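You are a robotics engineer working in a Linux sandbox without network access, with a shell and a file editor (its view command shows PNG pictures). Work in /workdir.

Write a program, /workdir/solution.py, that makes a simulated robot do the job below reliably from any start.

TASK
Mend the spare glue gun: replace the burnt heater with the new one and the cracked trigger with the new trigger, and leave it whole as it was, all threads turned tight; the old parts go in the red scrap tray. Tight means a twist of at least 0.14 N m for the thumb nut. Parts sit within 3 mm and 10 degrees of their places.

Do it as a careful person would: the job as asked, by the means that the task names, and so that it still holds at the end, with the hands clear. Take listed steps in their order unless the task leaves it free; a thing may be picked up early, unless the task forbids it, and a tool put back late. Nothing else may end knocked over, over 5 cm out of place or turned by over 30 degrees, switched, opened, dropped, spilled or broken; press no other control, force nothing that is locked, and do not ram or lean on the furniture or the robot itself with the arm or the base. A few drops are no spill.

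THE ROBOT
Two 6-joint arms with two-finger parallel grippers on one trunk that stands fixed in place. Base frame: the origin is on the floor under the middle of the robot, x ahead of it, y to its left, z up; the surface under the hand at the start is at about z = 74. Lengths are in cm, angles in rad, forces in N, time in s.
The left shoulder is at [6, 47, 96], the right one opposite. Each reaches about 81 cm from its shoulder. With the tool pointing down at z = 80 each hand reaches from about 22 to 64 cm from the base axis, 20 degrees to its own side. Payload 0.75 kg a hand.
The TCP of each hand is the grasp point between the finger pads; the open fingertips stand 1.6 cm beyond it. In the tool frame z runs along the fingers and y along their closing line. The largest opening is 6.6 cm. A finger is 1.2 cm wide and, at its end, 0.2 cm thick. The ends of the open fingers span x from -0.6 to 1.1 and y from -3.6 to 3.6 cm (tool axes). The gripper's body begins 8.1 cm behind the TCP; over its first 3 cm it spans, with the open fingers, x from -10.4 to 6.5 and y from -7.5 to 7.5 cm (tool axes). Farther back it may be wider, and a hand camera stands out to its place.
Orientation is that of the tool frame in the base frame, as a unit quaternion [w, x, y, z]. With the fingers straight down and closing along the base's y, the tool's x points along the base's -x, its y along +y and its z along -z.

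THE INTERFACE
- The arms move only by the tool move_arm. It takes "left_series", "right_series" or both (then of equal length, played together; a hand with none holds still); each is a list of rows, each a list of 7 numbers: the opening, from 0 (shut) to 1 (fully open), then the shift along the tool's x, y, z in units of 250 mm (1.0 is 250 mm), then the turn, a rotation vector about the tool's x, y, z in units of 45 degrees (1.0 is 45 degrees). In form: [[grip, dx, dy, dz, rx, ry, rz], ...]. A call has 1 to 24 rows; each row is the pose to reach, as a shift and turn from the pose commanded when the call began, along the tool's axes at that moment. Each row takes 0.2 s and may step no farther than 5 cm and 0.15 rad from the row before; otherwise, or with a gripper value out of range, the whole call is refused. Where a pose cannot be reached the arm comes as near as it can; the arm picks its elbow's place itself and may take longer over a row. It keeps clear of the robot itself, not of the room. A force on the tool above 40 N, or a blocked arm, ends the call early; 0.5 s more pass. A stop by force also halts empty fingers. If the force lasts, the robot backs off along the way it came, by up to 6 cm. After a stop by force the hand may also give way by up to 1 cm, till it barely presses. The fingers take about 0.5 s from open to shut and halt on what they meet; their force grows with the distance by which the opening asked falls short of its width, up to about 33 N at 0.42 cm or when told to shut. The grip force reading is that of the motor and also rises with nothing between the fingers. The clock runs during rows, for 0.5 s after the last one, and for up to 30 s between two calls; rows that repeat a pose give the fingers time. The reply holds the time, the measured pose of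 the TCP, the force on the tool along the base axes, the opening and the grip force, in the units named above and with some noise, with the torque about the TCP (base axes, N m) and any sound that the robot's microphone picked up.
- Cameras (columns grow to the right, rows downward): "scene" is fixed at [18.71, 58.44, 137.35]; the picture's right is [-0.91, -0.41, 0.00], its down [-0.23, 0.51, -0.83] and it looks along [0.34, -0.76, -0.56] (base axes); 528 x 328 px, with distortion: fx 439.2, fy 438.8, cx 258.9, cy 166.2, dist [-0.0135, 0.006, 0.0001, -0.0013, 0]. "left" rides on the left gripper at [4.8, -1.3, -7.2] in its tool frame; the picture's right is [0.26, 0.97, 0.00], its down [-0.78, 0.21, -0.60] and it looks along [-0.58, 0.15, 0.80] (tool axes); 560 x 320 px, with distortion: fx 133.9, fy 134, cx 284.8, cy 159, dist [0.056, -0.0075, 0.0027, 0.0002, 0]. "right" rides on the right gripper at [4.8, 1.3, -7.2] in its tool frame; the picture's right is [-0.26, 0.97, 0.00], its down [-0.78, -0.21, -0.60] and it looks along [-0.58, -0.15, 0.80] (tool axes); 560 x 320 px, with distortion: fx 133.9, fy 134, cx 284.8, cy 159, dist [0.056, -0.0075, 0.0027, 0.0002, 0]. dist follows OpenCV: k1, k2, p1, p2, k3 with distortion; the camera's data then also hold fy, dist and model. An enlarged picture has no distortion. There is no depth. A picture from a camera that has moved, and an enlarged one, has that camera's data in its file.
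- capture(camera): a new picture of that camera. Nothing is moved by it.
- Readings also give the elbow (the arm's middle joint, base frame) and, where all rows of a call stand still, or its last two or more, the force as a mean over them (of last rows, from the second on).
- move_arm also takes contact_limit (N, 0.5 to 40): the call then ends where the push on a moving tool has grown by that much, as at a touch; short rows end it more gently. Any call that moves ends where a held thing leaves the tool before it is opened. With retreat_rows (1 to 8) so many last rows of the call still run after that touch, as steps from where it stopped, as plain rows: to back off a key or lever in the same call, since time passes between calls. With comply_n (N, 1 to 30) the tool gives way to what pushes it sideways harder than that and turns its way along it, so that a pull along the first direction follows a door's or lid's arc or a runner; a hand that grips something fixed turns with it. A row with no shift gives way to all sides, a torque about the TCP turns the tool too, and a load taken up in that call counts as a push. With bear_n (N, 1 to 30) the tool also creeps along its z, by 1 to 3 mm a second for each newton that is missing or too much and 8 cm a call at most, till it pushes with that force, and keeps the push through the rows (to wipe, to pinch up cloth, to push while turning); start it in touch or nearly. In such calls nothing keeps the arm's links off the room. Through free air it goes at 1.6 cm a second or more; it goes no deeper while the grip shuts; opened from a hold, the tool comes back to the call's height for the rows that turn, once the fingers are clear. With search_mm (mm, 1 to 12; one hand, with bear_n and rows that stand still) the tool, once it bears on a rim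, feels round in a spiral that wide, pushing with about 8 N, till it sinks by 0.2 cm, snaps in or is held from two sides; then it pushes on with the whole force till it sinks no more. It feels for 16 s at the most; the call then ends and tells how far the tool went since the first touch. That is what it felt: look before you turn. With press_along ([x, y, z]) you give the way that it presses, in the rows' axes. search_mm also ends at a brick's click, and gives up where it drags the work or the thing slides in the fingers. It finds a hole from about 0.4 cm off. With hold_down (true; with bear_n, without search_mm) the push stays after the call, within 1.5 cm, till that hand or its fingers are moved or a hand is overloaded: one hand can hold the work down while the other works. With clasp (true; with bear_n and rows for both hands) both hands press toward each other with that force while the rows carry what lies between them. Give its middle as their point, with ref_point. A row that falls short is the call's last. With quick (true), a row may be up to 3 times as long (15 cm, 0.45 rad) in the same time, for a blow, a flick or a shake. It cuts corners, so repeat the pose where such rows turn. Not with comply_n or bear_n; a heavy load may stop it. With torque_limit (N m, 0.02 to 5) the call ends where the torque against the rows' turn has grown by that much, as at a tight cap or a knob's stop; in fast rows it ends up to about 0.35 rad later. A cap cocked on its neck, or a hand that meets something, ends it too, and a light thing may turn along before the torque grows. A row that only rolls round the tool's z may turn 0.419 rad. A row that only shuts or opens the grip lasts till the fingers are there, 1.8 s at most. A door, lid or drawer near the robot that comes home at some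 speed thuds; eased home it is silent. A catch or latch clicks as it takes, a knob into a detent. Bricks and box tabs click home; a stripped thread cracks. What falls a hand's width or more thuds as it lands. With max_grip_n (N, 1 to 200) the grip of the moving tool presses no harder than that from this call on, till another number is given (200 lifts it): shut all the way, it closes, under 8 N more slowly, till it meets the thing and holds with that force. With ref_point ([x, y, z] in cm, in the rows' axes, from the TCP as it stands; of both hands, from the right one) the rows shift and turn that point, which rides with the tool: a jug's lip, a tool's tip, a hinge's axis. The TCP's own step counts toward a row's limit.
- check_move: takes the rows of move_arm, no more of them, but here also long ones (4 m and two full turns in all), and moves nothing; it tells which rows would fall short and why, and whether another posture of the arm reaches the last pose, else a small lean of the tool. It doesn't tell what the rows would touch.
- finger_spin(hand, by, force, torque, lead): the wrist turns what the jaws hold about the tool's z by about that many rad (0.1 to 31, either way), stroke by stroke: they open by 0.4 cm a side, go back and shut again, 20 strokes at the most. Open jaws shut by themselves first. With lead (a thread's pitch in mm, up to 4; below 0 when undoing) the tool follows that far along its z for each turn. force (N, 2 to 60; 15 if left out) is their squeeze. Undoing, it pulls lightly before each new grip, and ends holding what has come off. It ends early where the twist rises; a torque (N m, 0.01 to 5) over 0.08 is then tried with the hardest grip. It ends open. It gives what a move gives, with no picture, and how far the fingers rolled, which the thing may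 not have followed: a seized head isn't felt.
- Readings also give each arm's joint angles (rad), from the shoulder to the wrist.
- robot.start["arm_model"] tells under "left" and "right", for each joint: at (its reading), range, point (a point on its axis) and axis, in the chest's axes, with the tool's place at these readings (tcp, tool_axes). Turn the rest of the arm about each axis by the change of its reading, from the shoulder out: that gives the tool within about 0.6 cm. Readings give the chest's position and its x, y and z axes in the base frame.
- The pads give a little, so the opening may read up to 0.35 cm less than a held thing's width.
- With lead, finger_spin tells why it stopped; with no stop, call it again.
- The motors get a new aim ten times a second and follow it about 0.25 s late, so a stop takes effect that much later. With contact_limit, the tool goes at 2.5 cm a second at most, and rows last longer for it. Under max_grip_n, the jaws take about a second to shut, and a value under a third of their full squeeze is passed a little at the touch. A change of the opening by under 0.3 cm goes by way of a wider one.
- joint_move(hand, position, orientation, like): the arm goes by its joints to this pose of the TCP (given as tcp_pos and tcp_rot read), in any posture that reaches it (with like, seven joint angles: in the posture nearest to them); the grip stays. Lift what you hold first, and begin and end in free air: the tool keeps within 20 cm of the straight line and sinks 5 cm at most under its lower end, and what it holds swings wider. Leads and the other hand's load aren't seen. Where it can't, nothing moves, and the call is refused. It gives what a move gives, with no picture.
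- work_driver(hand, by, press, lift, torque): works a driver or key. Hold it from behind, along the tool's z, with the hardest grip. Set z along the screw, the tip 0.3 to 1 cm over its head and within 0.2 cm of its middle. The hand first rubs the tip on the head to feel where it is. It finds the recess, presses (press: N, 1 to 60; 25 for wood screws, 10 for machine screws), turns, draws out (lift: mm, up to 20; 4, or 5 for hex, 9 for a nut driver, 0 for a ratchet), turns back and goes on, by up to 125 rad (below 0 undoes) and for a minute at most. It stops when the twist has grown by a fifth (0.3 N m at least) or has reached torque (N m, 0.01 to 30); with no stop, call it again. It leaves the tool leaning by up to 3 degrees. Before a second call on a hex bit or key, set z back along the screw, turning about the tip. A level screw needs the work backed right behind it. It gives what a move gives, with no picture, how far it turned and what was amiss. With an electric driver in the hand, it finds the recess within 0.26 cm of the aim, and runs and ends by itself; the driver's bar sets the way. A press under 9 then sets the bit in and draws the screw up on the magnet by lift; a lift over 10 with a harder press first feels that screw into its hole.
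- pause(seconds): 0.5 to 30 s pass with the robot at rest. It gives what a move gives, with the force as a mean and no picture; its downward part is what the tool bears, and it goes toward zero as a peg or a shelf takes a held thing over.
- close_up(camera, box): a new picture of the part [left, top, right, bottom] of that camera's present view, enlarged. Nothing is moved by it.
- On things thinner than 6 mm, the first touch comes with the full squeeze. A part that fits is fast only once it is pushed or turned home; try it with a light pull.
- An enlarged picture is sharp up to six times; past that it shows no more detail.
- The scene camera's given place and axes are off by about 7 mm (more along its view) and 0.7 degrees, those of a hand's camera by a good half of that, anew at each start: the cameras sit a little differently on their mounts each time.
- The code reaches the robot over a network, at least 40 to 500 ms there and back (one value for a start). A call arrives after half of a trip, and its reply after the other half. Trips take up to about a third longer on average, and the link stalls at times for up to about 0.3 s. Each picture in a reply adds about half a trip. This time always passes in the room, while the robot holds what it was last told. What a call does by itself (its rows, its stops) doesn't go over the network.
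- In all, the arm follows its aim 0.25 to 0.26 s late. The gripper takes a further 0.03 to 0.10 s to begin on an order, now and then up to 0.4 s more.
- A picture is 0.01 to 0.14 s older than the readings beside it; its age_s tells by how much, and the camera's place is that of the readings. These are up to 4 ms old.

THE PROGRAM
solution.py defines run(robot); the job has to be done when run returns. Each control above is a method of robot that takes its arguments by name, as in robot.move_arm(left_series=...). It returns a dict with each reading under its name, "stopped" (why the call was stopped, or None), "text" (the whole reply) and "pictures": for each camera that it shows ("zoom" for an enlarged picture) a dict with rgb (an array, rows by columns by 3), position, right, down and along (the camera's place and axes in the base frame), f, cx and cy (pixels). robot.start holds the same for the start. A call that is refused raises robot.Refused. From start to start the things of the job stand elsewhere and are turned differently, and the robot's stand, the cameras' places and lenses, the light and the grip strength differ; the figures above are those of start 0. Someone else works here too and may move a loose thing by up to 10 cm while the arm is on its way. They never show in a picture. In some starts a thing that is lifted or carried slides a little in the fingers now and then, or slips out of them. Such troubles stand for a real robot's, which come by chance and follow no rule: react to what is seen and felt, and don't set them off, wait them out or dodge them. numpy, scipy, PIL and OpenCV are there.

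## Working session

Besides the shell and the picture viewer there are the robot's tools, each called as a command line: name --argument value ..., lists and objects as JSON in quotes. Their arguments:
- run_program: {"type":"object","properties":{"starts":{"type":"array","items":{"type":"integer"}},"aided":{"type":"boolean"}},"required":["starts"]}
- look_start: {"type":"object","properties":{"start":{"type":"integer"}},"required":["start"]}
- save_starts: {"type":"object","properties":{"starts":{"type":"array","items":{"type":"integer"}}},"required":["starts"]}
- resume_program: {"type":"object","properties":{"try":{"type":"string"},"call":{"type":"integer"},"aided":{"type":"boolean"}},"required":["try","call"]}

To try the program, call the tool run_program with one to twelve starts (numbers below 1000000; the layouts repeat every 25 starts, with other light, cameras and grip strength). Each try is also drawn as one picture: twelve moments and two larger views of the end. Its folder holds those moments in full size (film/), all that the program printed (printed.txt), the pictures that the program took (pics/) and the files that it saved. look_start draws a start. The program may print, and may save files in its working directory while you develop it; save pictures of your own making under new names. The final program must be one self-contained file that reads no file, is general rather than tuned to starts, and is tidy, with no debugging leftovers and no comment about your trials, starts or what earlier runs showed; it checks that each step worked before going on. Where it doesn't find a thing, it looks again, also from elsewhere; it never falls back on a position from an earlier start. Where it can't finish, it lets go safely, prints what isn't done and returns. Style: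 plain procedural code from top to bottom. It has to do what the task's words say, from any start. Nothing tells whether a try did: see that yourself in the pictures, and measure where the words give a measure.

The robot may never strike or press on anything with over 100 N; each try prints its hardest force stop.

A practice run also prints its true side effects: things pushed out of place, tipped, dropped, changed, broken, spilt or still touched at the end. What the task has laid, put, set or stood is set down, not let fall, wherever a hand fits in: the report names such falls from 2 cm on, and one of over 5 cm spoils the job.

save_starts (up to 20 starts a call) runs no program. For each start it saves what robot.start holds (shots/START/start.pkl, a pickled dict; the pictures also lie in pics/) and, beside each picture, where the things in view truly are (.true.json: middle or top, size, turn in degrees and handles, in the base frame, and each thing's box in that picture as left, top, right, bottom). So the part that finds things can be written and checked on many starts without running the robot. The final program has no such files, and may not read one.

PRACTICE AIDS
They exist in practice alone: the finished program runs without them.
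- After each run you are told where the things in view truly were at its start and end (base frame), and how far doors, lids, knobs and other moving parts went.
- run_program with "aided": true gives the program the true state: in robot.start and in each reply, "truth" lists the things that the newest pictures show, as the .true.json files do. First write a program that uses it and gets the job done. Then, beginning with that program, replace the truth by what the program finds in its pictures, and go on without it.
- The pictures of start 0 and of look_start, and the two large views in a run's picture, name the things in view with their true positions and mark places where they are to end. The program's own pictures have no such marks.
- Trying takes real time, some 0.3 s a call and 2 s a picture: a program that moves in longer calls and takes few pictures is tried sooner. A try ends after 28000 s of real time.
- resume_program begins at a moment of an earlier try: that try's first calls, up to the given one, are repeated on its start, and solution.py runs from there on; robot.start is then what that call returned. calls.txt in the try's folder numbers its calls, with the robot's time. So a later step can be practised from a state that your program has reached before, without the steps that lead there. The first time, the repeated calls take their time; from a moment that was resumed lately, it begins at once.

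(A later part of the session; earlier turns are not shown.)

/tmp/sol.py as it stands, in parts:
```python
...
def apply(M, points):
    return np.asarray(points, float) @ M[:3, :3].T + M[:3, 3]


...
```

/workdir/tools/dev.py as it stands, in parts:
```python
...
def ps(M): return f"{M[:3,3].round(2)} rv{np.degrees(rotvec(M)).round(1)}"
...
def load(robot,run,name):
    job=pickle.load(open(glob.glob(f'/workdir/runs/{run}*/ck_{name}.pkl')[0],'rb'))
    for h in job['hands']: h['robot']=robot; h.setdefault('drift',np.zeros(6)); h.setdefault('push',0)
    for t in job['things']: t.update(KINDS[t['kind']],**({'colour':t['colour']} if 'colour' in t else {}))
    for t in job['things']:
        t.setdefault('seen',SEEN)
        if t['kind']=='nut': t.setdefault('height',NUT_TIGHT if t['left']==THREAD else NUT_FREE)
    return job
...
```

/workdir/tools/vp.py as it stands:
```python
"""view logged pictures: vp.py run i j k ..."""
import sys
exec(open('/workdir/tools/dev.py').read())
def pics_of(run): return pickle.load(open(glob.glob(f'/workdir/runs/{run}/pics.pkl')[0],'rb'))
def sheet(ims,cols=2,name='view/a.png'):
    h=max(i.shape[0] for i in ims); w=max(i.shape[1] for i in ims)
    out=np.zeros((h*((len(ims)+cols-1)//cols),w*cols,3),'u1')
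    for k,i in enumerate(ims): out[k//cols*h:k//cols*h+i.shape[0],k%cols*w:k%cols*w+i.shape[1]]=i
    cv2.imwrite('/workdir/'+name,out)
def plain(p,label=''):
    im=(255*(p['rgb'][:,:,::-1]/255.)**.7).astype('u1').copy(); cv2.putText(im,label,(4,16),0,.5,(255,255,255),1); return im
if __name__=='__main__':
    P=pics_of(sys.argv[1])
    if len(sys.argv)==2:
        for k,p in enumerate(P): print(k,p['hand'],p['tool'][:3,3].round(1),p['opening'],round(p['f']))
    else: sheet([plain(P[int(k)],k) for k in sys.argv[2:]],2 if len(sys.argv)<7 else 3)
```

run_program --starts '[230,231,233,236,239]'

```text
start 230: the program ran to its end; ended at 1112 s after 707 calls; force stops 0; side effects: none; picture: runs/040_start230/film.png
truly, at the start (base frame, cm): new heater middle [60.1, -25.2, 76.2], turned 92.0 degrees; new trigger middle [48.9, -19.0, 76.2], turned -29.0 degrees; glue gun cover middle [48.3, -5.7, 77.3], turned -90.0 degrees; thumb nut middle [54.4, -6.5, 78.7], turned -90.0 degrees; thumb nut middle [43.8, -11.2, 78.7], turned -90.0 degrees; burnt heater middle [53.2, -0.6, 76.5], turned -90.0 degrees; cracked trigger middle [48.2, -6.6, 76.4], turned -90.0 degrees; red scrap tray top [36.4, -24.0, 75.6], turned 86.0 degrees; beige project board middle [45.5, -5.0, 75.0], turned -90.0 degrees; glue gun body middle [48.3, -5.7, 77.1], turned -90.0 degrees; red scrap tray middle [36.4, -24.0, 76.4], turned -94.0 degrees; glue gun leaflet middle [76.6, -0.2, 87.3], turned -83.0 degrees
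truly, at the end (base frame, cm): new heater middle [53.3, -0.7, 76.5], turned -91.0 degrees; new trigger middle [48.2, -6.4, 76.4], turned -96.0 degrees; glue gun cover middle [48.2, -5.7, 77.3], turned -91.0 degrees; thumb nut middle [54.4, -6.5, 78.7], turned 49.0 degrees; thumb nut middle [43.7, -11.1, 78.7], turned 119.0 degrees; burnt heater middle [37.4, -20.5, 76.6], turned -4.0 degrees; cracked trigger middle [36.8, -28.2, 76.6], turned -64.0 degrees; red scrap tray top [36.4, -24.1, 75.6], turned 86.0 degrees; red scrap tray middle [36.4, -24.1, 76.4], turned -94.0 degrees
.58 -11.11  78.46] 3.298 0.64
   stroke [0.07 0.05] [ 0.04 -0.09] 1.76 0.6 1025.6
   left 1275 1209
   gun [49.13 -5.82 75.16] rv[  0.   -0.  -92.1] 0.99
   nut [ 44.49 -11.11  78.39] 3.23 0.63
   stroke [ 0.19 -0.01] [ 0.11 -0.01] 1.86 -0.8 1033.8
   left 980 906
   gun [49.11 -5.86 75.19] rv[ -0.   -0.  -91.8] 0.99
   nut [ 44.49 -11.17  78.36] 3.167 0.65
   stroke [0.17 0.09] [0.12 0.06] 1.87 -1.2 1042.2
   left 685 620
   gun [49.12 -5.85 75.16] rv[  0.    0.  -91.9] 0.99
   nut [ 44.49 -11.15  78.26] 3.101 0.62
   stroke [0.18 0.18] [0.17 0.15] 1.76 0.0 1050.4
   left 390 323
   gun [49.18 -5.78 75.17] rv[ -0.  -0. -92.] 0.69
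   nut [ 44.54 -11.07  78.19] 3.023 0.69
   stroke [0.13 0.16] [0.06 0.17] 1.87 0.5 1056.2
   left 285 161
   gun [49.11 -5.77 75.16] rv[  0.   -0.  -91.8] 0.69
   nut [ 44.49 -11.07  78.14] 2.987 0.66
   stroke [0.09 0.07] [0.06 0.1 ] 1.77 7.4 1064.7
   step 41 0.07 1.77 [ 0.07 -0.03] -2.3
   step 28 0.01 1.77 [ 0.1  -0.01] -2.6
   step 15 0.04 1.77 [ 0.13 -0.03] -2.5
   step 2 0.01 1.77 [ 0.19 -0.04] -4.0
   step -11 -0.01 1.77 [0.25 0.04] -0.2
   step -24 0.02 1.77 [ 0.28 -0.02] -0.1
   step -37 -0.02 1.77 [ 0.31 -0.03] 3.2
   step -50 0.04 1.77 [ 0.32 -0.04] 1.1
   step -60 0.04 1.77 [ 0.29 -0.04] 1.5
   twist 0.04 1073.3
   gun [49.1  -5.79 75.17] rv[ -0.   -0.  -91.4] 0.67
   nut [ 44.51 -11.13  78.15] 2.976 0.71
   stroke [ 0.04 -0.01] [ 0.08 -0.02] 1.87 7.2 1081.4
   step 41 0.02 1.87 [ 0.07 -0.01] -2.1
   step 28 0.02 1.87 [ 0.06 -0.02] -2.2
   step 15 0.0 1.87 [ 0.08 -0.01] -2.8
   step 2 0.0 1.87 [ 0.1  -0.01] -3.7
   step -11 0.0 1.86 [ 0.12 -0.01] 0.6
   step -24 -0.01 1.86 [ 0.15 -0.03] 3.6
   step -37 0.0 1.86 [ 0.15 -0.03] 2.6
   step -50 0.05 1.86 [ 0.17 -0.03] 4.1
   step -60 0.0 1.86 [ 0.16 -0.03] 3.1
   twist 0.02 1090.1
   gun [49.15 -5.81 75.19] rv[ -0.   -0.  -91.7] 0.66
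   nut [ 44.54 -11.13  78.13] 2.932 0.68
   stroke [ 0.08 -0.15] [ 0.1  -0.18] 1.88 6.9 1097.1
   step 41 0.01 1.88 [ 0.07 -0.08] -2.9
   step 28 0.06 1.88 [ 0.06 -0.09] -4.7
   step 15 0.06 1.88 [ 0.1  -0.06] -4.4
   step 2 0.05 1.88 [ 0.12 -0.08] -3.1
   step -11 0.11 1.78 [ 0.11 -0.04] -4.7
   step -24 0.18 1.77 [ 0.04 -0.07] 2.1
   step -30 0.22 1.77 [ 0.03 -0.04] -3.1
   step -36 0.24 1.78 [ 0.02 -0.02] -2.0
   step -42 0.27 1.78 [ 0.03 -0.07] 2.3
   twist 0.24 1105.6
   gun [49.19 -5.81 75.17] rv[  0.   -0.  -91.8] 0.71
   nut [ 44.58 -11.12  78.18] 3.016 0.65
## checkpoint 00 at call 705, t=1108.6
   next:   
The glue gun is mended.

start 231: the program ran to its end; ended at 828 s after 637 calls; force stops 0; side effects: none; picture: runs/040_start231/film.png
truly, at the start (base frame, cm): new heater middle [46.5, -30.7, 76.2], turned -175.0 degrees; new trigger middle [46.5, -19.9, 76.2], turned -72.0 degrees; glue gun cover middle [43.2, -5.7, 77.3], turned -90.0 degrees; thumb nut middle [49.4, -6.5, 78.7], turned -90.0 degrees; thumb nut middle [38.8, -11.2, 78.7], turned -90.0 degrees; burnt heater middle [48.2, -0.6, 76.5], turned -90.0 degrees; cracked trigger middle [43.2, -6.6, 76.4], turned -90.0 degrees; red scrap tray top [33.5, -33.5, 75.6], turned 90.0 degrees; beige project board middle [40.5, -5.0, 75.0], turned -90.0 degrees; red scrap tray middle [33.5, -33.5, 76.4], turned -90.0 degrees; glue gun body middle [43.2, -5.8, 77.1], turned -90.0 degrees; glue gun leaflet middle [73.0, -9.2, 87.3], turned -100.0 degrees
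truly, at the end (base frame, cm): new heater middle [48.3, -0.7, 76.5], turned -91.0 degrees; new trigger middle [43.2, -6.6, 76.4], turned -91.0 degrees; glue gun cover middle [43.2, -5.7, 77.3], turned -91.0 degrees; thumb nut middle [49.4, -6.6, 78.7], turned 149.0 degrees; thumb nut middle [38.7, -11.1, 78.7], turned 122.0 degrees; burnt heater middle [34.2, -29.9, 76.6], turned 0.0 degrees; cracked trigger middle [35.7, -37.0, 76.6], turned -90.0 degrees; red scrap tray top [33.5, -33.5, 75.6], turned 90.0 degrees; red scrap tray middle [33.5, -33.5, 76.4], turned -90.0 degrees; glue gun body middle [43.2, -5.7, 77.1], turned -91.0 degrees
3
   gun [42.85 -6.06 75.09] rv[  0.   -0.  -92.3] 0.98
   nut [ 38.18 -11.33  78.28] 3.191 0.46
   stroke [ 0.06 -0.13] [ 0.06 -0.12] 1.75 -0.6 744.9
   left 980 749
   gun [42.8  -6.06 75.1 ] rv[  0.   -0.  -92.1] 0.98
   nut [ 38.14 -11.34  78.23] 3.133 0.49
   stroke [ 0.16 -0.04] [ 0.09 -0.05] 1.87 -0.4 753.1
   left 685 487
   gun [42.78 -6.12 75.09] rv[  0.   0. -92.] 0.98
   nut [ 38.14 -11.41  78.15] 3.065 0.47
   stroke [0.2  0.01] [ 0.12 -0.01] 1.87 -0.6 761.4
   left 390 183
   gun [42.79 -6.06 75.1 ] rv[ -0.   -0.  -91.7] 0.56
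   nut [ 38.18 -11.38  78.12] 3.02 0.56
   stroke [ 0.07 -0.07] [ 0.03 -0.07] 1.78 0.9 768.1
   left 285 169
   gun [42.8 -6.  75.1] rv[ -0.   -0.  -92.1] 0.59
   nut [ 38.15 -11.28  78.08] 2.979 0.6
   stroke [ 0.23 -0.19] [ 0.13 -0.14] 1.94 5.1 777.4
   step 41 0.01 1.94 [ 0.11 -0.04] -4.2
   step 28 -0.01 1.94 [ 0.07 -0.04] -4.2
   step 15 0.01 1.94 [ 0.09 -0.03] -3.1
   step 2 -0.01 1.94 [0.13 0.01] -2.3
   step -11 0.01 1.94 [0.18 0.03] -2.5
   step -24 -0.05 1.94 [ 0.16 -0.06] 1.3
   step -37 0.01 1.94 [ 0.13 -0.08] 0.7
   step -50 0.02 1.94 [ 0.16 -0.07] -2.4
   step -60 -0.04 1.94 [ 0.17 -0.04] 0.4
   twist 0.01 785.9
   gun [42.81 -6.01 75.11] rv[ -0.   -0.  -91.9] 0.57
   nut [ 38.18 -11.31  78.05] 2.942 0.63
   stroke [ 0.08 -0.09] [ 0.09 -0.12] 1.83 2.4 794.6
   step 41 0.02 1.82 [0.05 0.01] -3.7
   step 28 0.02 1.82 [ 0.07 -0.02] -4.2
   step 15 0.0 1.82 [ 0.06 -0.03] -3.0
   step 2 0.01 1.82 [ 0.02 -0.02] -3.4
   step -11 0.0 1.82 [0.03 0.01] -0.1
   step -24 -0.01 1.82 [ 0.16 -0.07] 1.1
   step -37 0.01 1.82 [ 0.13 -0.07] 1.6
   step -50 0.03 1.82 [ 0.07 -0.07] 1.3
   step -60 -0.05 1.81 [0.09 0.07] -2.9
   twist 0.02 803.2
   gun [42.79 -6.04 75.11] rv[ -0.    0.  -91.9] 0.57
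   nut [ 38.16 -11.34  78.03] 2.919 0.65
   stroke [0.1 0. ] [0.1  0.03] 1.88 2.7 810.3
   step 41 0.04 1.88 [ 0.12 -0.01] -3.8
   step 28 0.07 1.88 [ 0.11 -0.03] -3.9
   step 15 0.14 1.88 [0.14 0.  ] -4.4
   step 9 0.15 1.88 [0.14 0.07] -0.2
   step 3 0.22 1.87 [0.14 0.08] 0.7
   step -3 0.23 1.88 [0.09 0.07] 0.3
   step -9 0.17 1.92 [ 0.05 -0.06] 0.7
   step -15 0.11 1.87 [ 0.04 -0.05] -3.7
   step -28 0.12 1.8 [ 0.06 -0.07] 0.9
   step -34 0.23 1.8 [ 0.07 -0.07] 3.0
   step -40 0.24 1.8 [ 0.09 -0.04] -2.9
   step -46 0.32 1.78 [ 0.09 -0.08] 3.1
   twist 0.24 821.0
   gun [42.9  -6.   75.08] rv[  0.   -0.  -92.4] 0.64
   nut [ 38.23 -11.26  78.12] 3.047 0.61
## checkpoint 00 at call 635, t=824.1
   next:   
The glue gun is mended.

start 233: the program ran to its end; ended at 1375 s after 730 calls; force stops 0; side effects: none; picture: runs/040_start233/film.png
truly, at the start (base frame, cm): new heater middle [37.1, -14.4, 76.2], turned 45.0 degrees; new trigger middle [58.3, -27.9, 75.5], turned -91.0 degrees; glue gun cover middle [43.3, -0.7, 77.3], turned -90.0 degrees; thumb nut middle [49.4, -1.5, 78.7], turned -90.0 degrees; thumb nut middle [38.8, -6.2, 78.7], turned -90.0 degrees; cracked trigger middle [43.2, -1.6, 76.4], turned -90.0 degrees; red scrap tray top [33.5, -28.5, 75.6], turned 90.0 degrees; red scrap tray middle [33.5, -28.5, 76.4], turned -90.0 degrees; beige project board middle [40.5, 0.0, 75.0], turned -90.0 degrees; glue gun body middle [43.3, -0.7, 77.1], turned -90.0 degrees
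truly, at the end (base frame, cm): new heater middle [48.3, 4.4, 76.5], turned -91.0 degrees; new trigger middle [43.2, -1.4, 76.4], turned -94.0 degrees; glue gun cover middle [43.2, -0.7, 77.3], turned -91.0 degrees; thumb nut middle [49.4, -1.5, 78.7], turned -173.0 degrees; thumb nut middle [38.7, -6.1, 78.7], turned 122.0 degrees; burnt heater middle [34.2, -24.9, 76.6], turned 0.0 degrees; cracked trigger middle [35.7, -31.8, 76.6], turned -91.0 degrees; red scrap tray top [33.5, -28.5, 75.6], turned 90.0 degrees; red scrap tray middle [33.5, -28.5, 76.4], turned -90.0 degrees

   stroke [ 0.11 -0.07] [ 0.15 -0.18] 1.77 3.4 1263.2
   left 1570 1590
   gun [44.49 -1.3  75.22] rv[  0.   0. -92.] 0.98
   nut [39.86 -6.6  78.57] 3.347 0.64
   stroke [0.09 0.  ] [ 0.02 -0.07] 1.92 6.4 1275.2
   left 1275 1299
   gun [44.51 -1.26 75.24] rv[ -0.   -0.  -92.2] 0.98
   nut [39.86 -6.54 78.52] 3.286 0.63
   stroke [ 0.14 -0.02] [ 0.02 -0.03] 1.85 -1.3 1284.3
   left 980 1020
   gun [44.5  -1.27 75.23] rv[  0.    0.  -92.1] 0.98
   nut [39.85 -6.56 78.45] 3.217 0.64
   stroke [0.1  0.05] [0.09 0.04] 1.77 -0.5 1293.3
   left 685 711
   gun [44.45 -1.29 75.23] rv[  0.    0.  -92.1] 0.98
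   nut [39.8  -6.57 78.38] 3.147 0.64
   stroke [0.16 0.14] [0.13 0.12] 1.89 0.0 1302.4
   left 390 396
   gun [44.42 -1.28 75.22] rv[  0.1   0.  -91.9] 0.65
   nut [39.79 -6.58 78.24] 3.026 0.62
   stroke [0.14 0.17] [0.08 0.18] 1.83 -0.2 1309.4
   left 285 43
   gun [44.38 -1.22 75.22] rv[  0.1   0.1 -91.8] 0.67
   nut [39.76 -6.52 78.19] 2.987 0.7
   stroke [0.06 0.08] [0.1  0.16] 1.89 8.2 1320.2
   step 41 0.0 1.89 [ 0.05 -0.  ] -3.3
   step 28 0.04 1.89 [0.02 0.  ] -2.1
   step 15 0.02 1.89 [ 0.03 -0.02] -3.0
   step 2 0.04 1.89 [ 0.02 -0.01] -3.6
   step -11 0.04 1.89 [0.04 0.02] 0.1
   step -24 -0.01 1.89 [ 0.08 -0.03] 1.9
   step -37 0.02 1.89 [ 0.05 -0.03] 1.6
   step -50 0.04 1.89 [ 0.04 -0.03] 0.2
   step -60 0.02 1.89 [ 0.05 -0.03] 0.8
   twist 0.04 1330.9
   gun [44.43 -1.22 75.23] rv[  0.    0.  -92.2] 0.64
   nut [39.77 -6.5  78.17] 2.939 0.69
   stroke [0.14 0.15] [0.04 0.16] 1.88 5.1 1338.7
   step 41 0.0 1.88 [ 0.04 -0.  ] -2.7
   step 28 0.02 1.88 [ 0.03 -0.01] -3.3
   step 15 0.06 1.87 [0.02 0.  ] -2.5
   step 2 -0.03 1.87 [ 0.09 -0.  ] -4.4
   step -11 -0.02 1.87 [ 0.09 -0.  ] 0.5
   step -24 -0.02 1.87 [ 0.1  -0.03] 2.0
   step -37 0.04 1.87 [ 0.09 -0.04] 0.3
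   step -50 0.0 1.87 [ 0.1  -0.03] 1.3
   step -60 0.02 1.87 [ 0.11 -0.03] 0.4
   twist 0.04 1349.5
   gun [44.41 -1.25 75.23] rv[  0.1   0.1 -92.1] 0.66
   nut [39.77 -6.54 78.13] 2.907 0.67
   stroke [0.1  0.18] [0.13 0.19] 1.76 4.5 1357.5
   step 41 0.07 1.76 [0.12 0.04] -2.7
   step 28 0.12 1.76 [0.06 0.03] -2.7
   step 22 0.13 1.76 [0.07 0.03] -4.6
   step 16 0.19 1.8 [0.1  0.02] -0.8
   step 10 0.21 1.8 [0.1  0.03] -1.7
   step 4 0.28 1.8 [0.13 0.04] -1.4
   step -2 0.32 1.81 [0.1  0.03] 2.3
   twist 0.28 1365.5
   gun [44.44 -1.27 75.27] rv[  0.    0.  -92.2] 0.72
   nut [39.79 -6.54 78.21] 2.942 0.55
## checkpoint 00 at call 728, t=1369.8
   next:   
The glue gun is mended.

start 236: the program ran to its end; ended at 462 s after 353 calls; force stops 0; side effects: none; picture: runs/040_start236/film.png
truly, at the start (base frame, cm): new heater middle [43.4, -11.5, 76.2], turned 80.0 degrees; new trigger middle [48.1, -36.4, 75.0], turned 6.0 degrees; glue gun cover middle [33.2, -5.7, 77.3], turned -90.0 degrees; thumb nut middle [39.4, -6.5, 78.7], turned -90.0 degrees; thumb nut middle [28.8, -11.2, 78.7], turned -90.0 degrees; burnt heater middle [38.2, -0.6, 76.5], turned -90.0 degrees; cracked trigger middle [33.2, -6.6, 76.4], turned -90.0 degrees; red scrap tray top [33.2, -29.4, 75.6], turned -14.0 degrees; red scrap tray middle [33.2, -29.4, 76.4], turned 166.0 degrees; glue gun body middle [33.2, -5.8, 77.1], turned -90.0 degrees; beige project board middle [30.5, -5.0, 75.0], turned -90.0 degrees; glue gun leaflet middle [59.8, 4.8, 87.3], turned -91.0 degrees
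truly, at the end (base frame, cm): new heater middle [38.3, -0.4, 76.5], turned -90.0 degrees; new trigger middle [48.1, -36.4, 75.0], turned 6.0 degrees; stick feeder middle [38.3, -9.8, 76.5], turned -90.0 degrees; trigger link middle [28.5, -16.5, 75.6], turned -179.0 degrees; glue gun cover middle [31.1, 11.4, 76.0], turned -60.0 degrees; thumb nut middle [34.2, -16.7, 75.8], turned -62.0 degrees; thumb nut middle [38.3, -19.0, 75.8], turned -70.0 degrees; burnt heater middle [33.5, -25.7, 76.6], turned -14.0 degrees; cracked trigger middle [28.8, -29.5, 76.6], turned -164.0 degrees; red scrap tray top [33.3, -29.3, 75.6], turned -14.0 degrees; red scrap tray middle [33.3, -29.3, 76.4], turned 166.0 degrees; glue gun body middle [33.3, -5.6, 77.1], turned -90.0 degrees
evel [0.05 0.03 0.32] 0.84 loose [0.04 0.03 0.31] rv[ 0.   0.5 -0.3] 0.84
Again: the fingers don't get round the new trigger
  plan new trigger right [ 46.86 -34.62  76.3 ] rv[-126.  -119.9   -8.4] [33.46 -3.98 75.52] rv[ -0.    0.  -88.6] True 399.9
   see new trigger [28.52 14.94 -0.95] rv[-0.1  0.1 94.9] 0.83 level [ 0. -0.  0.] 0.84 loose [ 0.01 -0.   -0.  ] rv[-0.1 -0.5 -0. ] 0.84
Again: the fingers don't get round the new trigger
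  plan new trigger right [ 46.84 -34.6   76.31] rv[-126.  -120.3   -8.7] [33.46 -3.98 75.52] rv[ -0.    0.  -88.6] True 407.9
   see new trigger [28.52 14.97 -0.93] rv[ 0.1 -0.2 95. ] 0.84 level [ 0. -0.  0.] 0.85 loose [ 0.01 -0.   -0.01] rv[-0.  -0.6 -0. ] 0.85
Again: the fingers don't get round the new trigger
  plan new trigger right [ 46.85 -34.6   76.33] rv[-126.  -120.5   -9. ] [33.46 -3.98 75.52] rv[ -0.    0.  -88.6] True 415.9
   see new trigger [28.54 15.01 -0.93] rv[ 0.3 -0.4 94.8] 0.83 level [ 0. -0. -0.] 0.84 loose [ 0.01 -0.   -0.01] rv[-0.1 -0.5 -0. ] 0.85
Again: the fingers don't get round the new trigger
  plan new trigger right [ 46.88 -34.63  76.33] rv[-126.4 -120.4   -9.2] [33.46 -3.98 75.52] rv[ -0.    0.  -88.6] True 423.8
   see new trigger [28.55 14.99 -0.94] rv[ 0.3 -0.4 94.9] 0.85 level [ 0. -0. -0.] 0.86 loose [ 0.   -0.   -0.01] rv[-0.1 -0.2 -0. ] 0.86
Again: the fingers don't get round the new trigger
  plan new trigger right [ 46.86 -34.64  76.33] rv[-126.2 -120.6   -9.3] [33.46 -3.98 75.52] rv[ -0.    0.  -88.6] True 431.9
   see new trigger [28.54 15.02 -0.95] rv[ 0.4 -0.6 94.9] 0.85 level [ 0.   -0.   -0.01] 0.85 loose [ 0.   -0.   -0.01] rv[-0.1 -0.3 -0. ] 0.85
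Again: the fingers don't get round the new trigger
  plan new trigger right [ 46.88 -34.62  76.31] rv[-126.4 -120.6   -9.4] [33.46 -3.98 75.52] rv[ -0.    0.  -88.6] True 439.9
   see new trigger [28.54 14.99 -0.93] rv[ 0.5 -0.7 94.8] 0.85 level [0.   0.   0.01] 0.85 loose [0. 0. 0.] rv[-0.  -0.2 -0. ] 0.84
Again: the fingers don't get round the new trigger
  plan new trigger right [ 46.85 -34.62  76.33] rv[-126.5 -120.6   -9.5] [33.46 -3.98 75.52] rv[ -0.    0.  -88.6] True 448.0
   see new trigger [28.53 15.   -0.95] rv[ 0.5 -0.7 94.8] 0.85 level [-0.   -0.   -0.01] 0.85 loose [ 0.   -0.   -0.01] rv[-0.  -0.1 -0. ] 0.85
Again: the fingers don't get round the new trigger
Stopped: the new trigger didn't get to its place.
Not done: put in the new trigger, put back the link, put back the cover, do up the upper nut, do up the lower nut

start 239: the program ran to its end; ended at 806 s after 601 calls; force stops 0; side effects: none; picture: runs/040_start239/film.png
truly, at the start (base frame, cm): new heater middle [45.8, -34.3, 76.2], turned 179.0 degrees; new trigger middle [49.6, -27.8, 76.2], turned -171.0 degrees; glue gun cover middle [38.2, -0.7, 77.3], turned -90.0 degrees; thumb nut middle [44.4, -1.5, 78.7], turned -90.0 degrees; thumb nut middle [33.8, -6.2, 78.7], turned -90.0 degrees; burnt heater middle [43.2, 4.4, 76.5], turned -90.0 degrees; cracked trigger middle [38.2, -1.6, 76.4], turned -90.0 degrees; red scrap tray top [34.1, -19.6, 75.6], turned 105.0 degrees; red scrap tray middle [34.1, -19.6, 76.4], turned -75.0 degrees; beige project board middle [35.5, 0.0, 75.0], turned -90.0 degrees; glue gun body middle [38.2, -0.8, 77.1], turned -90.0 degrees; glue gun leaflet middle [66.1, -5.8, 87.3], turned -99.0 degrees
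truly, at the end (base frame, cm): new heater middle [43.2, 4.3, 76.5], turned -91.0 degrees; new trigger middle [38.2, -1.6, 76.4], turned -90.0 degrees; glue gun cover middle [38.3, -0.7, 77.3], turned -91.0 degrees; thumb nut middle [44.4, -1.6, 78.7], turned 73.0 degrees; thumb nut middle [33.7, -6.1, 78.7], turned 88.0 degrees; burnt heater middle [33.9, -15.8, 76.6], turned 16.0 degrees; cracked trigger middle [37.0, -22.3, 76.6], turned -74.0 degrees; red scrap tray top [34.1, -19.6, 75.6], turned 105.0 degrees; red scrap tray middle [34.1, -19.6, 76.4], turned -75.0 degrees
n [38.22 -0.81 75.15] rv[  0.    0.  -92.1] 0.97
   nut [33.58 -6.1  78.5 ] 3.345 0.56
   stroke [ 0.18 -0.15] [ 0.2  -0.18] 1.88 -0.4 717.1
   left 1275 1126
   gun [38.22 -0.8  75.17] rv[ -0.    0.  -92.3] 0.98
   nut [33.56 -6.07 78.45] 3.285 0.59
   stroke [ 0.09 -0.03] [ 0.07 -0.08] 1.77 5.1 726.4
   left 980 858
   gun [38.19 -0.82 75.16] rv[  0.    0.  -92.5] 0.98
   nut [33.5  -6.06 78.37] 3.213 0.57
   stroke [0.09 0.06] [0.05 0.02] 1.89 0.3 735.4
   left 685 534
   gun [38.19 -0.83 75.15] rv[  0.    0.  -92.5] 0.98
   nut [33.51 -6.08 78.3 ] 3.151 0.54
   stroke [0.16 0.07] [0.13 0.06] 1.75 0.8 743.8
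   left 390 255
   gun [38.17 -0.84 75.17] rv[  0.1   0.1 -92.2] 0.68
   nut [33.51 -6.12 78.16] 2.99 0.69
   stroke [0.11 0.09] [0.04 0.08] 1.89 2.9 749.6
   left 285 -279
   gun [38.17 -0.76 75.16] rv[  0.1   0.1 -92.4] 0.69
   nut [33.49 -6.02 78.12] 2.96 0.71
   stroke [0.11 0.07] [0.11 0.02] 1.8 7.7 757.2
   step 41 0.04 1.8 [0.07 0.01] -1.9
   step 28 0.01 1.8 [0.03 0.01] -2.0
   step 15 0.03 1.79 [0.15 0.02] 0.4
   step 2 0.02 1.79 [ 0.08 -0.  ] 0.2
   step -11 0.02 1.79 [ 0.12 -0.03] -0.4
   step -24 -0.02 1.79 [ 0.09 -0.03] 4.3
   step -37 0.0 1.79 [0.09 0.02] -1.7
   step -50 0.02 1.79 [ 0.12 -0.05] 2.7
   step -60 0.04 1.79 [ 0.12 -0.05] 2.4
   twist 0.04 766.0
   gun [38.17 -0.79 75.17] rv[  0.1   0.1 -92.4] 0.7
   nut [33.49 -6.05 78.09] 2.927 0.69
   stroke [ 0.11 -0.14] [ 0.12 -0.15] 1.85 5.4 773.2
   step 41 0.02 1.85 [ 0.08 -0.03] -2.4
   step 28 0.02 1.85 [ 0.05 -0.04] -2.3
   step 15 0.02 1.85 [ 0.11 -0.05] -2.0
   step 2 0.03 1.85 [ 0.15 -0.03] -0.9
   step -11 0.01 1.85 [ 0.2  -0.06] 3.5
   step -24 -0.01 1.85 [0.21 0.05] -3.0
   step -37 0.02 1.85 [ 0.22 -0.09] 1.9
   step -50 0.05 1.85 [ 0.23 -0.09] 2.2
   step -60 0.03 1.84 [ 0.22 -0.09] 1.5
   twist 0.03 782.0
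   gun [38.13 -0.85 75.19] rv[  0.    0.1 -91.7] 0.7
   nut [33.52 -6.17 78.09] 2.899 0.68
   stroke [0.08 0.02] [0.06 0.01] 1.88 7.5 790.1
   step 41 0.04 1.88 [0.02 0.01] -2.7
   step 28 0.04 1.88 [ 0.03 -0.01] -2.9
   step 15 0.02 1.87 [0.1 0. ] 0.5
   step 2 0.04 1.87 [ 0.01 -0.  ] -2.1
   step -11 0.09 1.78 [ 0.11 -0.02] 3.6
   step -24 0.19 1.78 [ 0.06 -0.05] 3.5
   step -30 0.19 1.77 [ 0.06 -0.04] 0.0
   step -36 0.24 1.78 [ 0.07 -0.05] 3.5
   step -42 0.32 1.78 [ 0.07 -0.05] 0.1
   twist 0.24 798.7
   gun [38.19 -0.81 75.18] rv[ -0.    0.  -92.2] 0.68
   nut [33.53 -6.09 78.16] 2.975 0.62
## checkpoint 00 at call 599, t=801.8
   next:   
The glue gun is mended.
```

```bash
cd /workdir; grep -n "new trigger" runs/040_start236/printed.txt | cut -c1-220 | head -12; grep -c Again runs/040_*/printed.txt; grep -h -B3 "Again" runs/040_start23[0139]/printed.txt | cut -c1-200 | head -60; python3 tools/vp.py 040_start236 | tail -14
```

```text
8:   next: find new trigger 
9:   inspect new trigger [ 46.71 -31.28  73.94] rv[4.9 1.5 7.1] 5 0.77
144:   next: put in new trigger 
145:  plan new trigger right [ 46.76 -34.22  75.83] rv[-125.2 -121.2   -8.8] [33.46 -3.98 75.52] rv[ -0.    0.  -88.6] True 390.1
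146:   see new trigger [28.56 14.92 -1.28] rv[-0.2  0.3 95.1] 0.57 level [0.05 0.03 0.32] 0.84 loose [0.04 0.03 0.31] rv[ 0.   0.5 -0.3] 0.84
147:Again: the fingers don't get round the new trigger
148:  plan new trigger right [ 46.86 -34.62  76.3 ] rv[-126.  -119.9   -8.4] [33.46 -3.98 75.52] rv[ -0.    0.  -88.6] True 399.9
149:   see new trigger [28.52 14.94 -0.95] rv[-0.1  0.1 94.9] 0.83 level [ 0. -0.  0.] 0.84 loose [ 0.01 -0.   -0.  ] rv[-0.1 -0.5 -0. ] 0.84
150:Again: the fingers don't get round the new trigger
151:  plan new trigger right [ 46.84 -34.6   76.31] rv[-126.  -120.3   -8.7] [33.46 -3.98 75.52] rv[ -0.    0.  -88.6] True 407.9
152:   see new trigger [28.52 14.97 -0.93] rv[ 0.1 -0.2 95. ] 0.84 level [ 0. -0.  0.] 0.85 loose [ 0.01 -0.   -0.01] rv[-0.  -0.6 -0. ] 0.85
153:Again: the fingers don't get round the new trigger
runs/040_start230/printed.txt:0
runs/040_start231/printed.txt:1
runs/040_start233/printed.txt:1
runs/040_start236/printed.txt:8
runs/040_start239/printed.txt:0
   stroke [0.19 0.13] [0.23 0.09] 1.85 4.9 546.2
   left 1275 1114
   gun [42.85 -5.57 75.22] rv[ -0.   -0.  -90.4] 0.44
Again: the gun doesn't show under the upper nut
--
   gripped link 1.03 [ 0.04 -0.01 -0.03] [ 0.08  0.04 -0.06] [ 0.92  0.57  1.78  0.13  0.69 -0.75]
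   load [ 0.08 -0.04 -0.  ] rv[0.  0.  0.1] 0.75 loose [0.05 0.03 0.05] rv[ 0.  -0.7 -0.2] 0.77
   gun [44.4  -1.09 75.25] rv[  0.1   0.  -91. ] 0.82
Again: the link has shifted in the fingers
58 right [ 28.2 -27.   82. ] 1.4 267
59 right [ 28.8 -27.1  80.8] 2.74 467
60 right [41.6 -7.8 79.3] 3.31 346
61 right [35.8 -0.2 82.6] 1.93 297
62 right [36.   0.2 79.7] 1.93 273
63 right [36.1  0.3 80.4] 2.64 298
64 right [ 46.8 -34.2  78.6] 2.64 514
65 right [ 46.8 -34.6  79.1] 2.62 514
66 right [ 46.8 -34.6  79.1] 2.65 514
67 right [ 46.9 -34.7  79.2] 2.64 503
68 right [ 46.9 -34.7  79.2] 2.65 503
69 right [ 46.9 -34.6  79.1] 2.63 514
70 right [ 46.9 -34.7  79.1] 2.61 508
71 right [ 46.9 -34.6  79.1] 2.6 514
```

View /workdir/runs/040_start236/film.png

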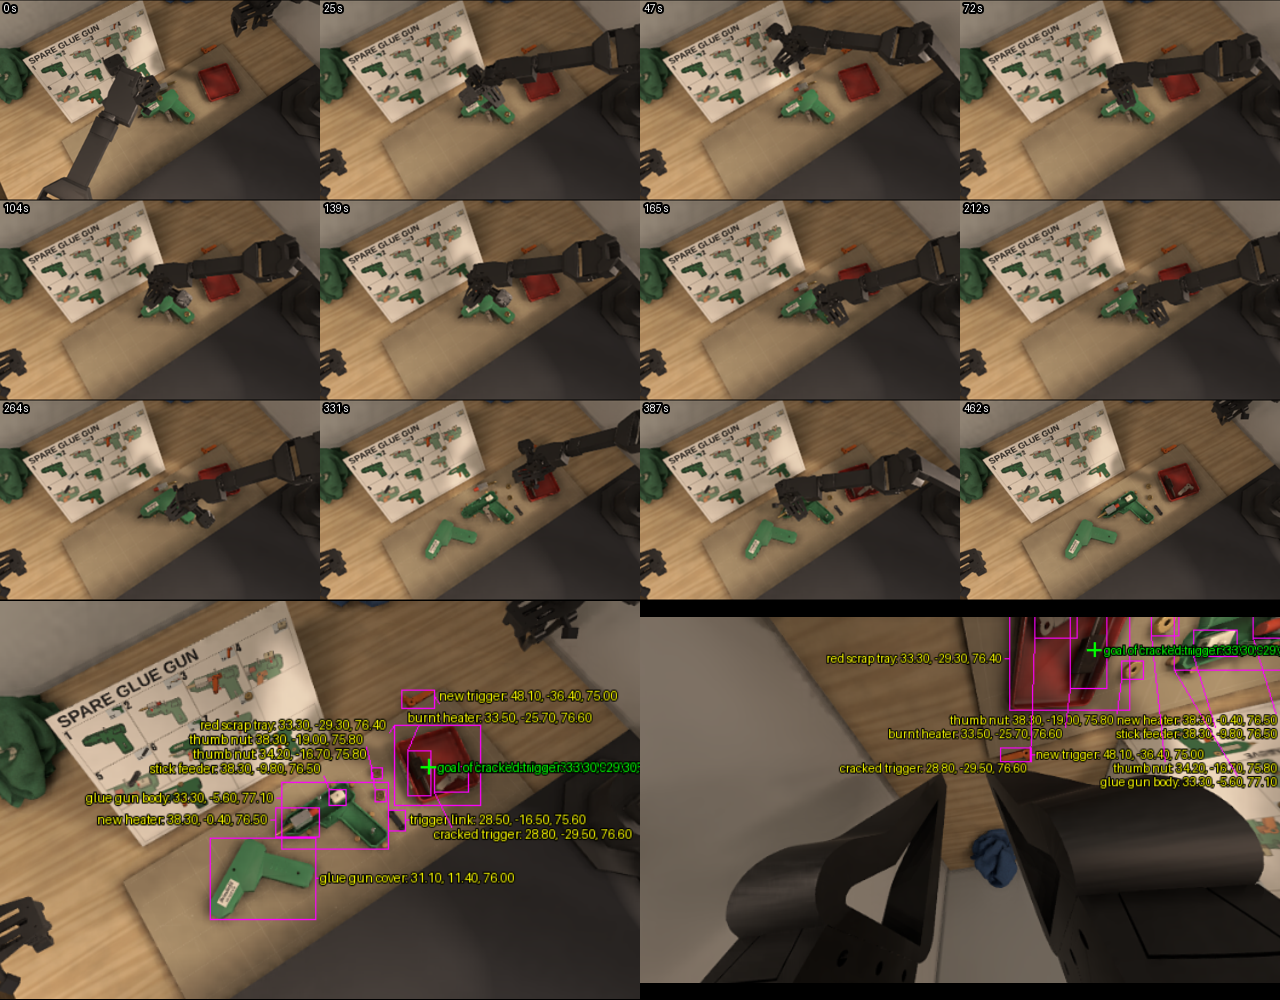

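```bash
cd /workdir; cat > tools/t_x.py <<'E'
__name__='t'; exec(open('/workdir/tools/vp.py').read())
L=pickle.load(open('runs/040_start236/log.pkl','rb'))
for l in L:
    if 262<l['n']<300: print(l['n'],l['who'][:6],'dq',(1000*(l['q']-l['before'])).round().astype(int),'aim-q',None if l['aim'] is None else (1000*(l['aim']-l['q'])).round().astype(int),apply(l['at'],(0,0,TIP)).round(2),l['force'],l['opening'], l['q'][2].round(2))
P=pics_of('040_start236')
sheet([plain(P[k],k) for k in (64,65)])
print(ps(P[65]['tool']))
E
python3 tools/t_x.py; grep -n "trued\|checkpoint 0[56]" runs/040_start236/printed.txt
```

```text
263 aim_jo dq [  1  34  29  -3 -70  11] aim-q [ 4 -5 -3 -4 -1 -1] [36.02  0.18 78.13] [0.3, 0.6, 0.5] 1.93 0.97
265 aim_jo dq [ 0  5  1  1  0 -4] aim-q [  1  -5 -20  -3   8   5] [35.95  0.09 77.83] [-2.6, -4.8, 0.6] 1.93 0.97
266 aim_jo dq [ 0  5 -9 -8  7 12] aim-q [  1  -9 -14   2   3  -2] [36.1   0.06 77.8 ] [-2.9, -5.3, 0.3] 1.93 0.96
267 aim_jo dq [-1  1 -3  9  3 -8] aim-q [  1 -45   3   2  -9  -4] [35.97  0.14 77.83] [2.0, 2.7, -1.9] 1.93 0.96
268 aim_jo dq [ 1 -2  0 -1 -4  0] aim-q [  1 -45   5  -4 -12   2] [36.03  0.24 77.95] [4.2, 5.6, -2.2] 1.93 0.96
269 aim_jo dq [ 0 -3  4  1 -6  0] aim-q [  1 -42   4  -5  -7   1] [36.06  0.33 78.05] [4.0, 6.3, -2.9] 1.93 0.97
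270 aim_jo dq [ 0  1  1 -8  3  1] aim-q [ 1 -8 -3  1  0  0] [36.13  0.13 77.94] [-1.1, -0.8, 0.4] 1.93 0.97
271 aim_jo dq [  0   6   4   5 -12   1] aim-q [ 1 -7 -4  4 -3 -1] [36.07  0.23 77.52] [-0.5, 0.4, 0.6] 1.93 0.97
272 aim_jo dq [ 1  7  1 -1 -8  0] aim-q [ 0 -8 -4  2 -3 -1] [36.05  0.24 77.11] [-0.4, -0.1, 1.4] 1.93 0.97
273 aim_jo dq [-1  3  1  2 -4 -1] aim-q [-1 -4 -3  0 -6  0] [36.09  0.23 76.92] [-0.8, -1.6, 4.1] 1.93 0.97
274 aim_jo dq [  0   6   3   2 -10   0] aim-q [ 4 -4 -5 -2 -4  1] [36.03  0.25 76.48] [-0.1, -0.7, 4.7] 1.93 0.98
275 play dq [ 0  0 -1 -1 -2  2] aim-q [  1 -26  -2   2  -3  -4] [36.06  0.29 76.47] [2.4, 1.5, 0.5] 2.64 0.98
276 aim_jo dq [ 1  0 -1 -2  3  1] aim-q [  1 -38  -2   3  -7  -3] [36.03  0.26 76.48] [2.5, 3.4, -1.6] 2.64 0.97
277 aim_jo dq [  0 -38  -6   1  38  -2] aim-q [  1 -39 -13   2   2   0] [36.08  0.31 78.76] [0.0, 0.2, -2.2] 2.64 0.97
279 aim_jo dq [  0 -31  -6   0  30  -1] aim-q [  1 -35 -21   1  11  -1] [36.09  0.33 80.64] [0.9, 1.1, -2.4] 2.64 0.96
280 play dq [-766 -440  823  175 -412 -835] aim-q [  1 -34   2   5  -1  -3] [ 47.06 -34.07  80.78] [4.0, 1.2, -1.9] 2.64 1.79
281 aim_jo dq [  2  79  19  19 -90 -25] aim-q [ 4 -4 -2  1  0 -1] [ 46.86 -33.99  77.03] [0.8, -0.3, 1.1] 2.64 1.81
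283 aim_jo dq [-10  20  -7   3  -5   9] aim-q [ -1  -5 -11   2  -2   2] [ 46.99 -34.38  76.31] [-2.9, -0.9, 0.7] 2.64 1.8
284 aim_jo dq [ -4  22   2  12 -26 -19] aim-q [  6   5   3  -3 -10   1] [ 47.08 -34.45  75.37] [-1.6, -1.6, 14.5] 2.66 1.8
285 aim_jo dq [0 0 0 0 0 0] aim-q [  9   9   4  -8 -13   8] [ 47.09 -34.45  75.37] [-3.4, -1.7, 17.8] 2.73 1.8
286 aim_jo dq [0 0 0 0 0 0] aim-q [  9   9   4  -8 -13   8] [ 47.09 -34.45  75.37] [-3.0, -1.5, 19.7] 2.7 1.8
287 play dq [ 0 -1  1  0  0  0] aim-q [  1 -21  -7  -1   2  -1] [ 47.06 -34.45  75.39] [-2.1, -1.2, 1.9] 2.64 1.8
288 play dq [   2 -119  -24  -26  134   36] aim-q [ -1 -35  -8  -3   2   3] [ 47.2  -34.33  80.93] [0.0, 0.5, -3.2] 2.62 1.78
289 play dq [ 9 12  1 -7 -2 16] aim-q [ -4 -11   7  -1  -5  -6] [ 46.93 -34.11  80.39] [-0.2, 0.2, 0.8] 2.62 1.78
290 aim_jo dq [ -4  59  18   9 -73 -24] aim-q [ -5  -6   3   9  -9 -10] [ 46.84 -34.36  77.49] [0.4, 0.0, 2.6] 2.62 1.8
292 aim_jo dq [ -3  13   8  12 -28 -12] aim-q [-2 -6  3  3 -7 -8] [ 46.89 -34.39  76.77] [1.4, 0.7, 1.4] 2.62 1.81
293 aim_jo dq [ -2  31   4  10 -36 -18] aim-q [  6   6   2   1 -16  -3] [ 46.89 -34.43  75.38] [-4.1, -2.3, 15.6] 2.71 1.81
294 aim_jo dq [ 1  0  0 -2 -1  1] aim-q [  5  10  -4  -2 -19  -1] [ 46.92 -34.44  75.37] [-7.6, -2.1, 18.6] 2.75 1.81
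295 aim_jo dq [0 0 0 0 0 0] aim-q [  5   9  -4   1 -18  -1] [ 46.92 -34.44  75.36] [-7.3, -2.2, 18.2] 2.75 1.81
296 play dq [ 0 -1  0  1  3  0] aim-q [  0 -22  -4   1  -6  -3] [ 46.85 -34.43  75.39] [-3.0, -1.3, 3.0] 2.68 1.81
297 play dq [   1 -130  -10  -22  124   33] aim-q [ -1 -25 -20  -4   8   3] [ 46.85 -34.35  81.07] [1.0, -0.1, -2.3] 2.65 1.8
298 play dq [ 4 12 -1 -7 -1  9] aim-q [  0   1 -20  -1   5   0] [ 46.68 -34.35  80.54] [-1.6, -0.6, 0.5] 2.65 1.8
299 aim_jo dq [  0  69   5   9 -70 -19] aim-q [-5 -5  3  8 -9 -7] [ 46.84 -34.36  77.54] [0.8, -0.3, 1.5] 2.65 1.8
2:   trued [31.16 -3.69 75.2 ] rv[  0.    0.  -89.2] 0.072 6
131:## checkpoint 06 at call 251, t=363.7
143:## checkpoint 05 at call 278, t=390.1Traceback (most recent call last):
  File "/workdir/tools/t_x.py", line 6, in <module>
    sheet([plain(P[k],k) for k in (64,65)])
           ~~~~~^^^^^^^^
  File "<string>", line 11, in plain
cv2.error: OpenCV(4.12.0) :-1: error: (-5:Bad argument) in function 'putText'
> Overload resolution failed:
>  - Can't convert object to 'str' for 'text'
>  - Can't convert object to 'str' for 'text'
```

View /workdir/view/a.png

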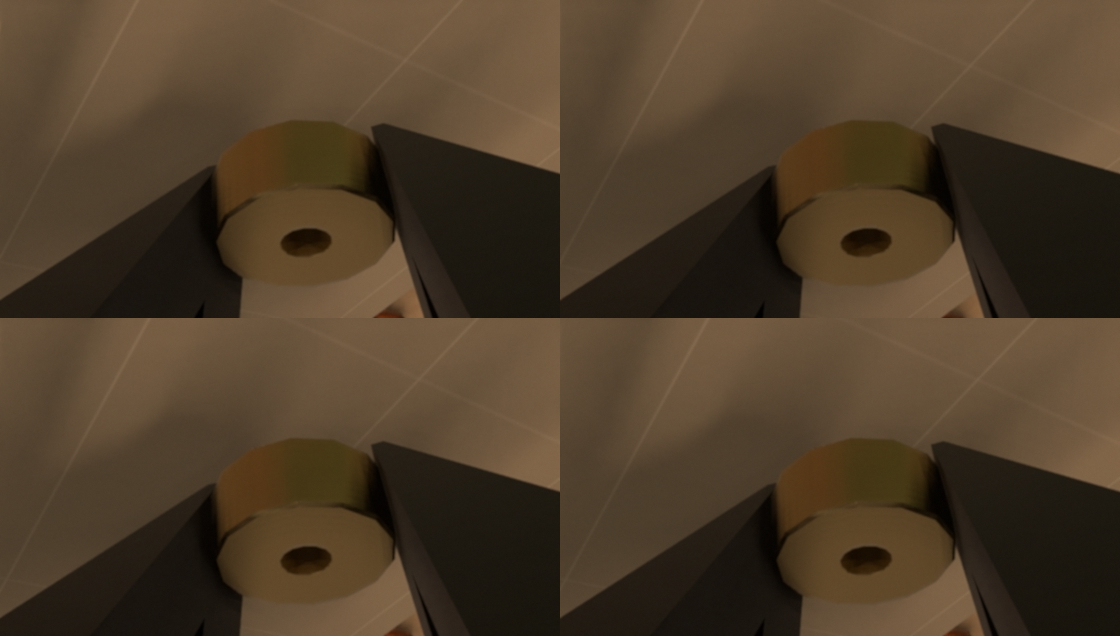

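```bash
cd /workdir; python3 tools/vp.py 040_start236 64 65; python3 tools/vp.py 040_start236 | sed -n 8,20p
```

```text
7 right [38.  -3.5 85.6] 6.6 226
8 right [37.7 -3.4 85.9] 6.6 254
9 right [35.3 -6.8 89.5] 6.6 314
10 right [35.4 -6.8 84.7] 6.6 260
11 right [ 38.6 -31.   91.6] 6.6 312
12 right [ 33.7 -25.9  91.3] 6.6 308
13 right [48.3 -7.6 84.7] 6.6 314
14 right [42.8 -7.5 84.7] 6.6 311
15 right [ 53.5 -38.   84.5] 6.6 308
16 right [ 48.9 -34.1  84.9] 6.6 317
17 right [37.4 -4.3 82.1] 3.3 540
18 right [37.3 -4.1 80.1] 3.3 386
19 right [37.4 -4.3 80.4] 3.26 386
```

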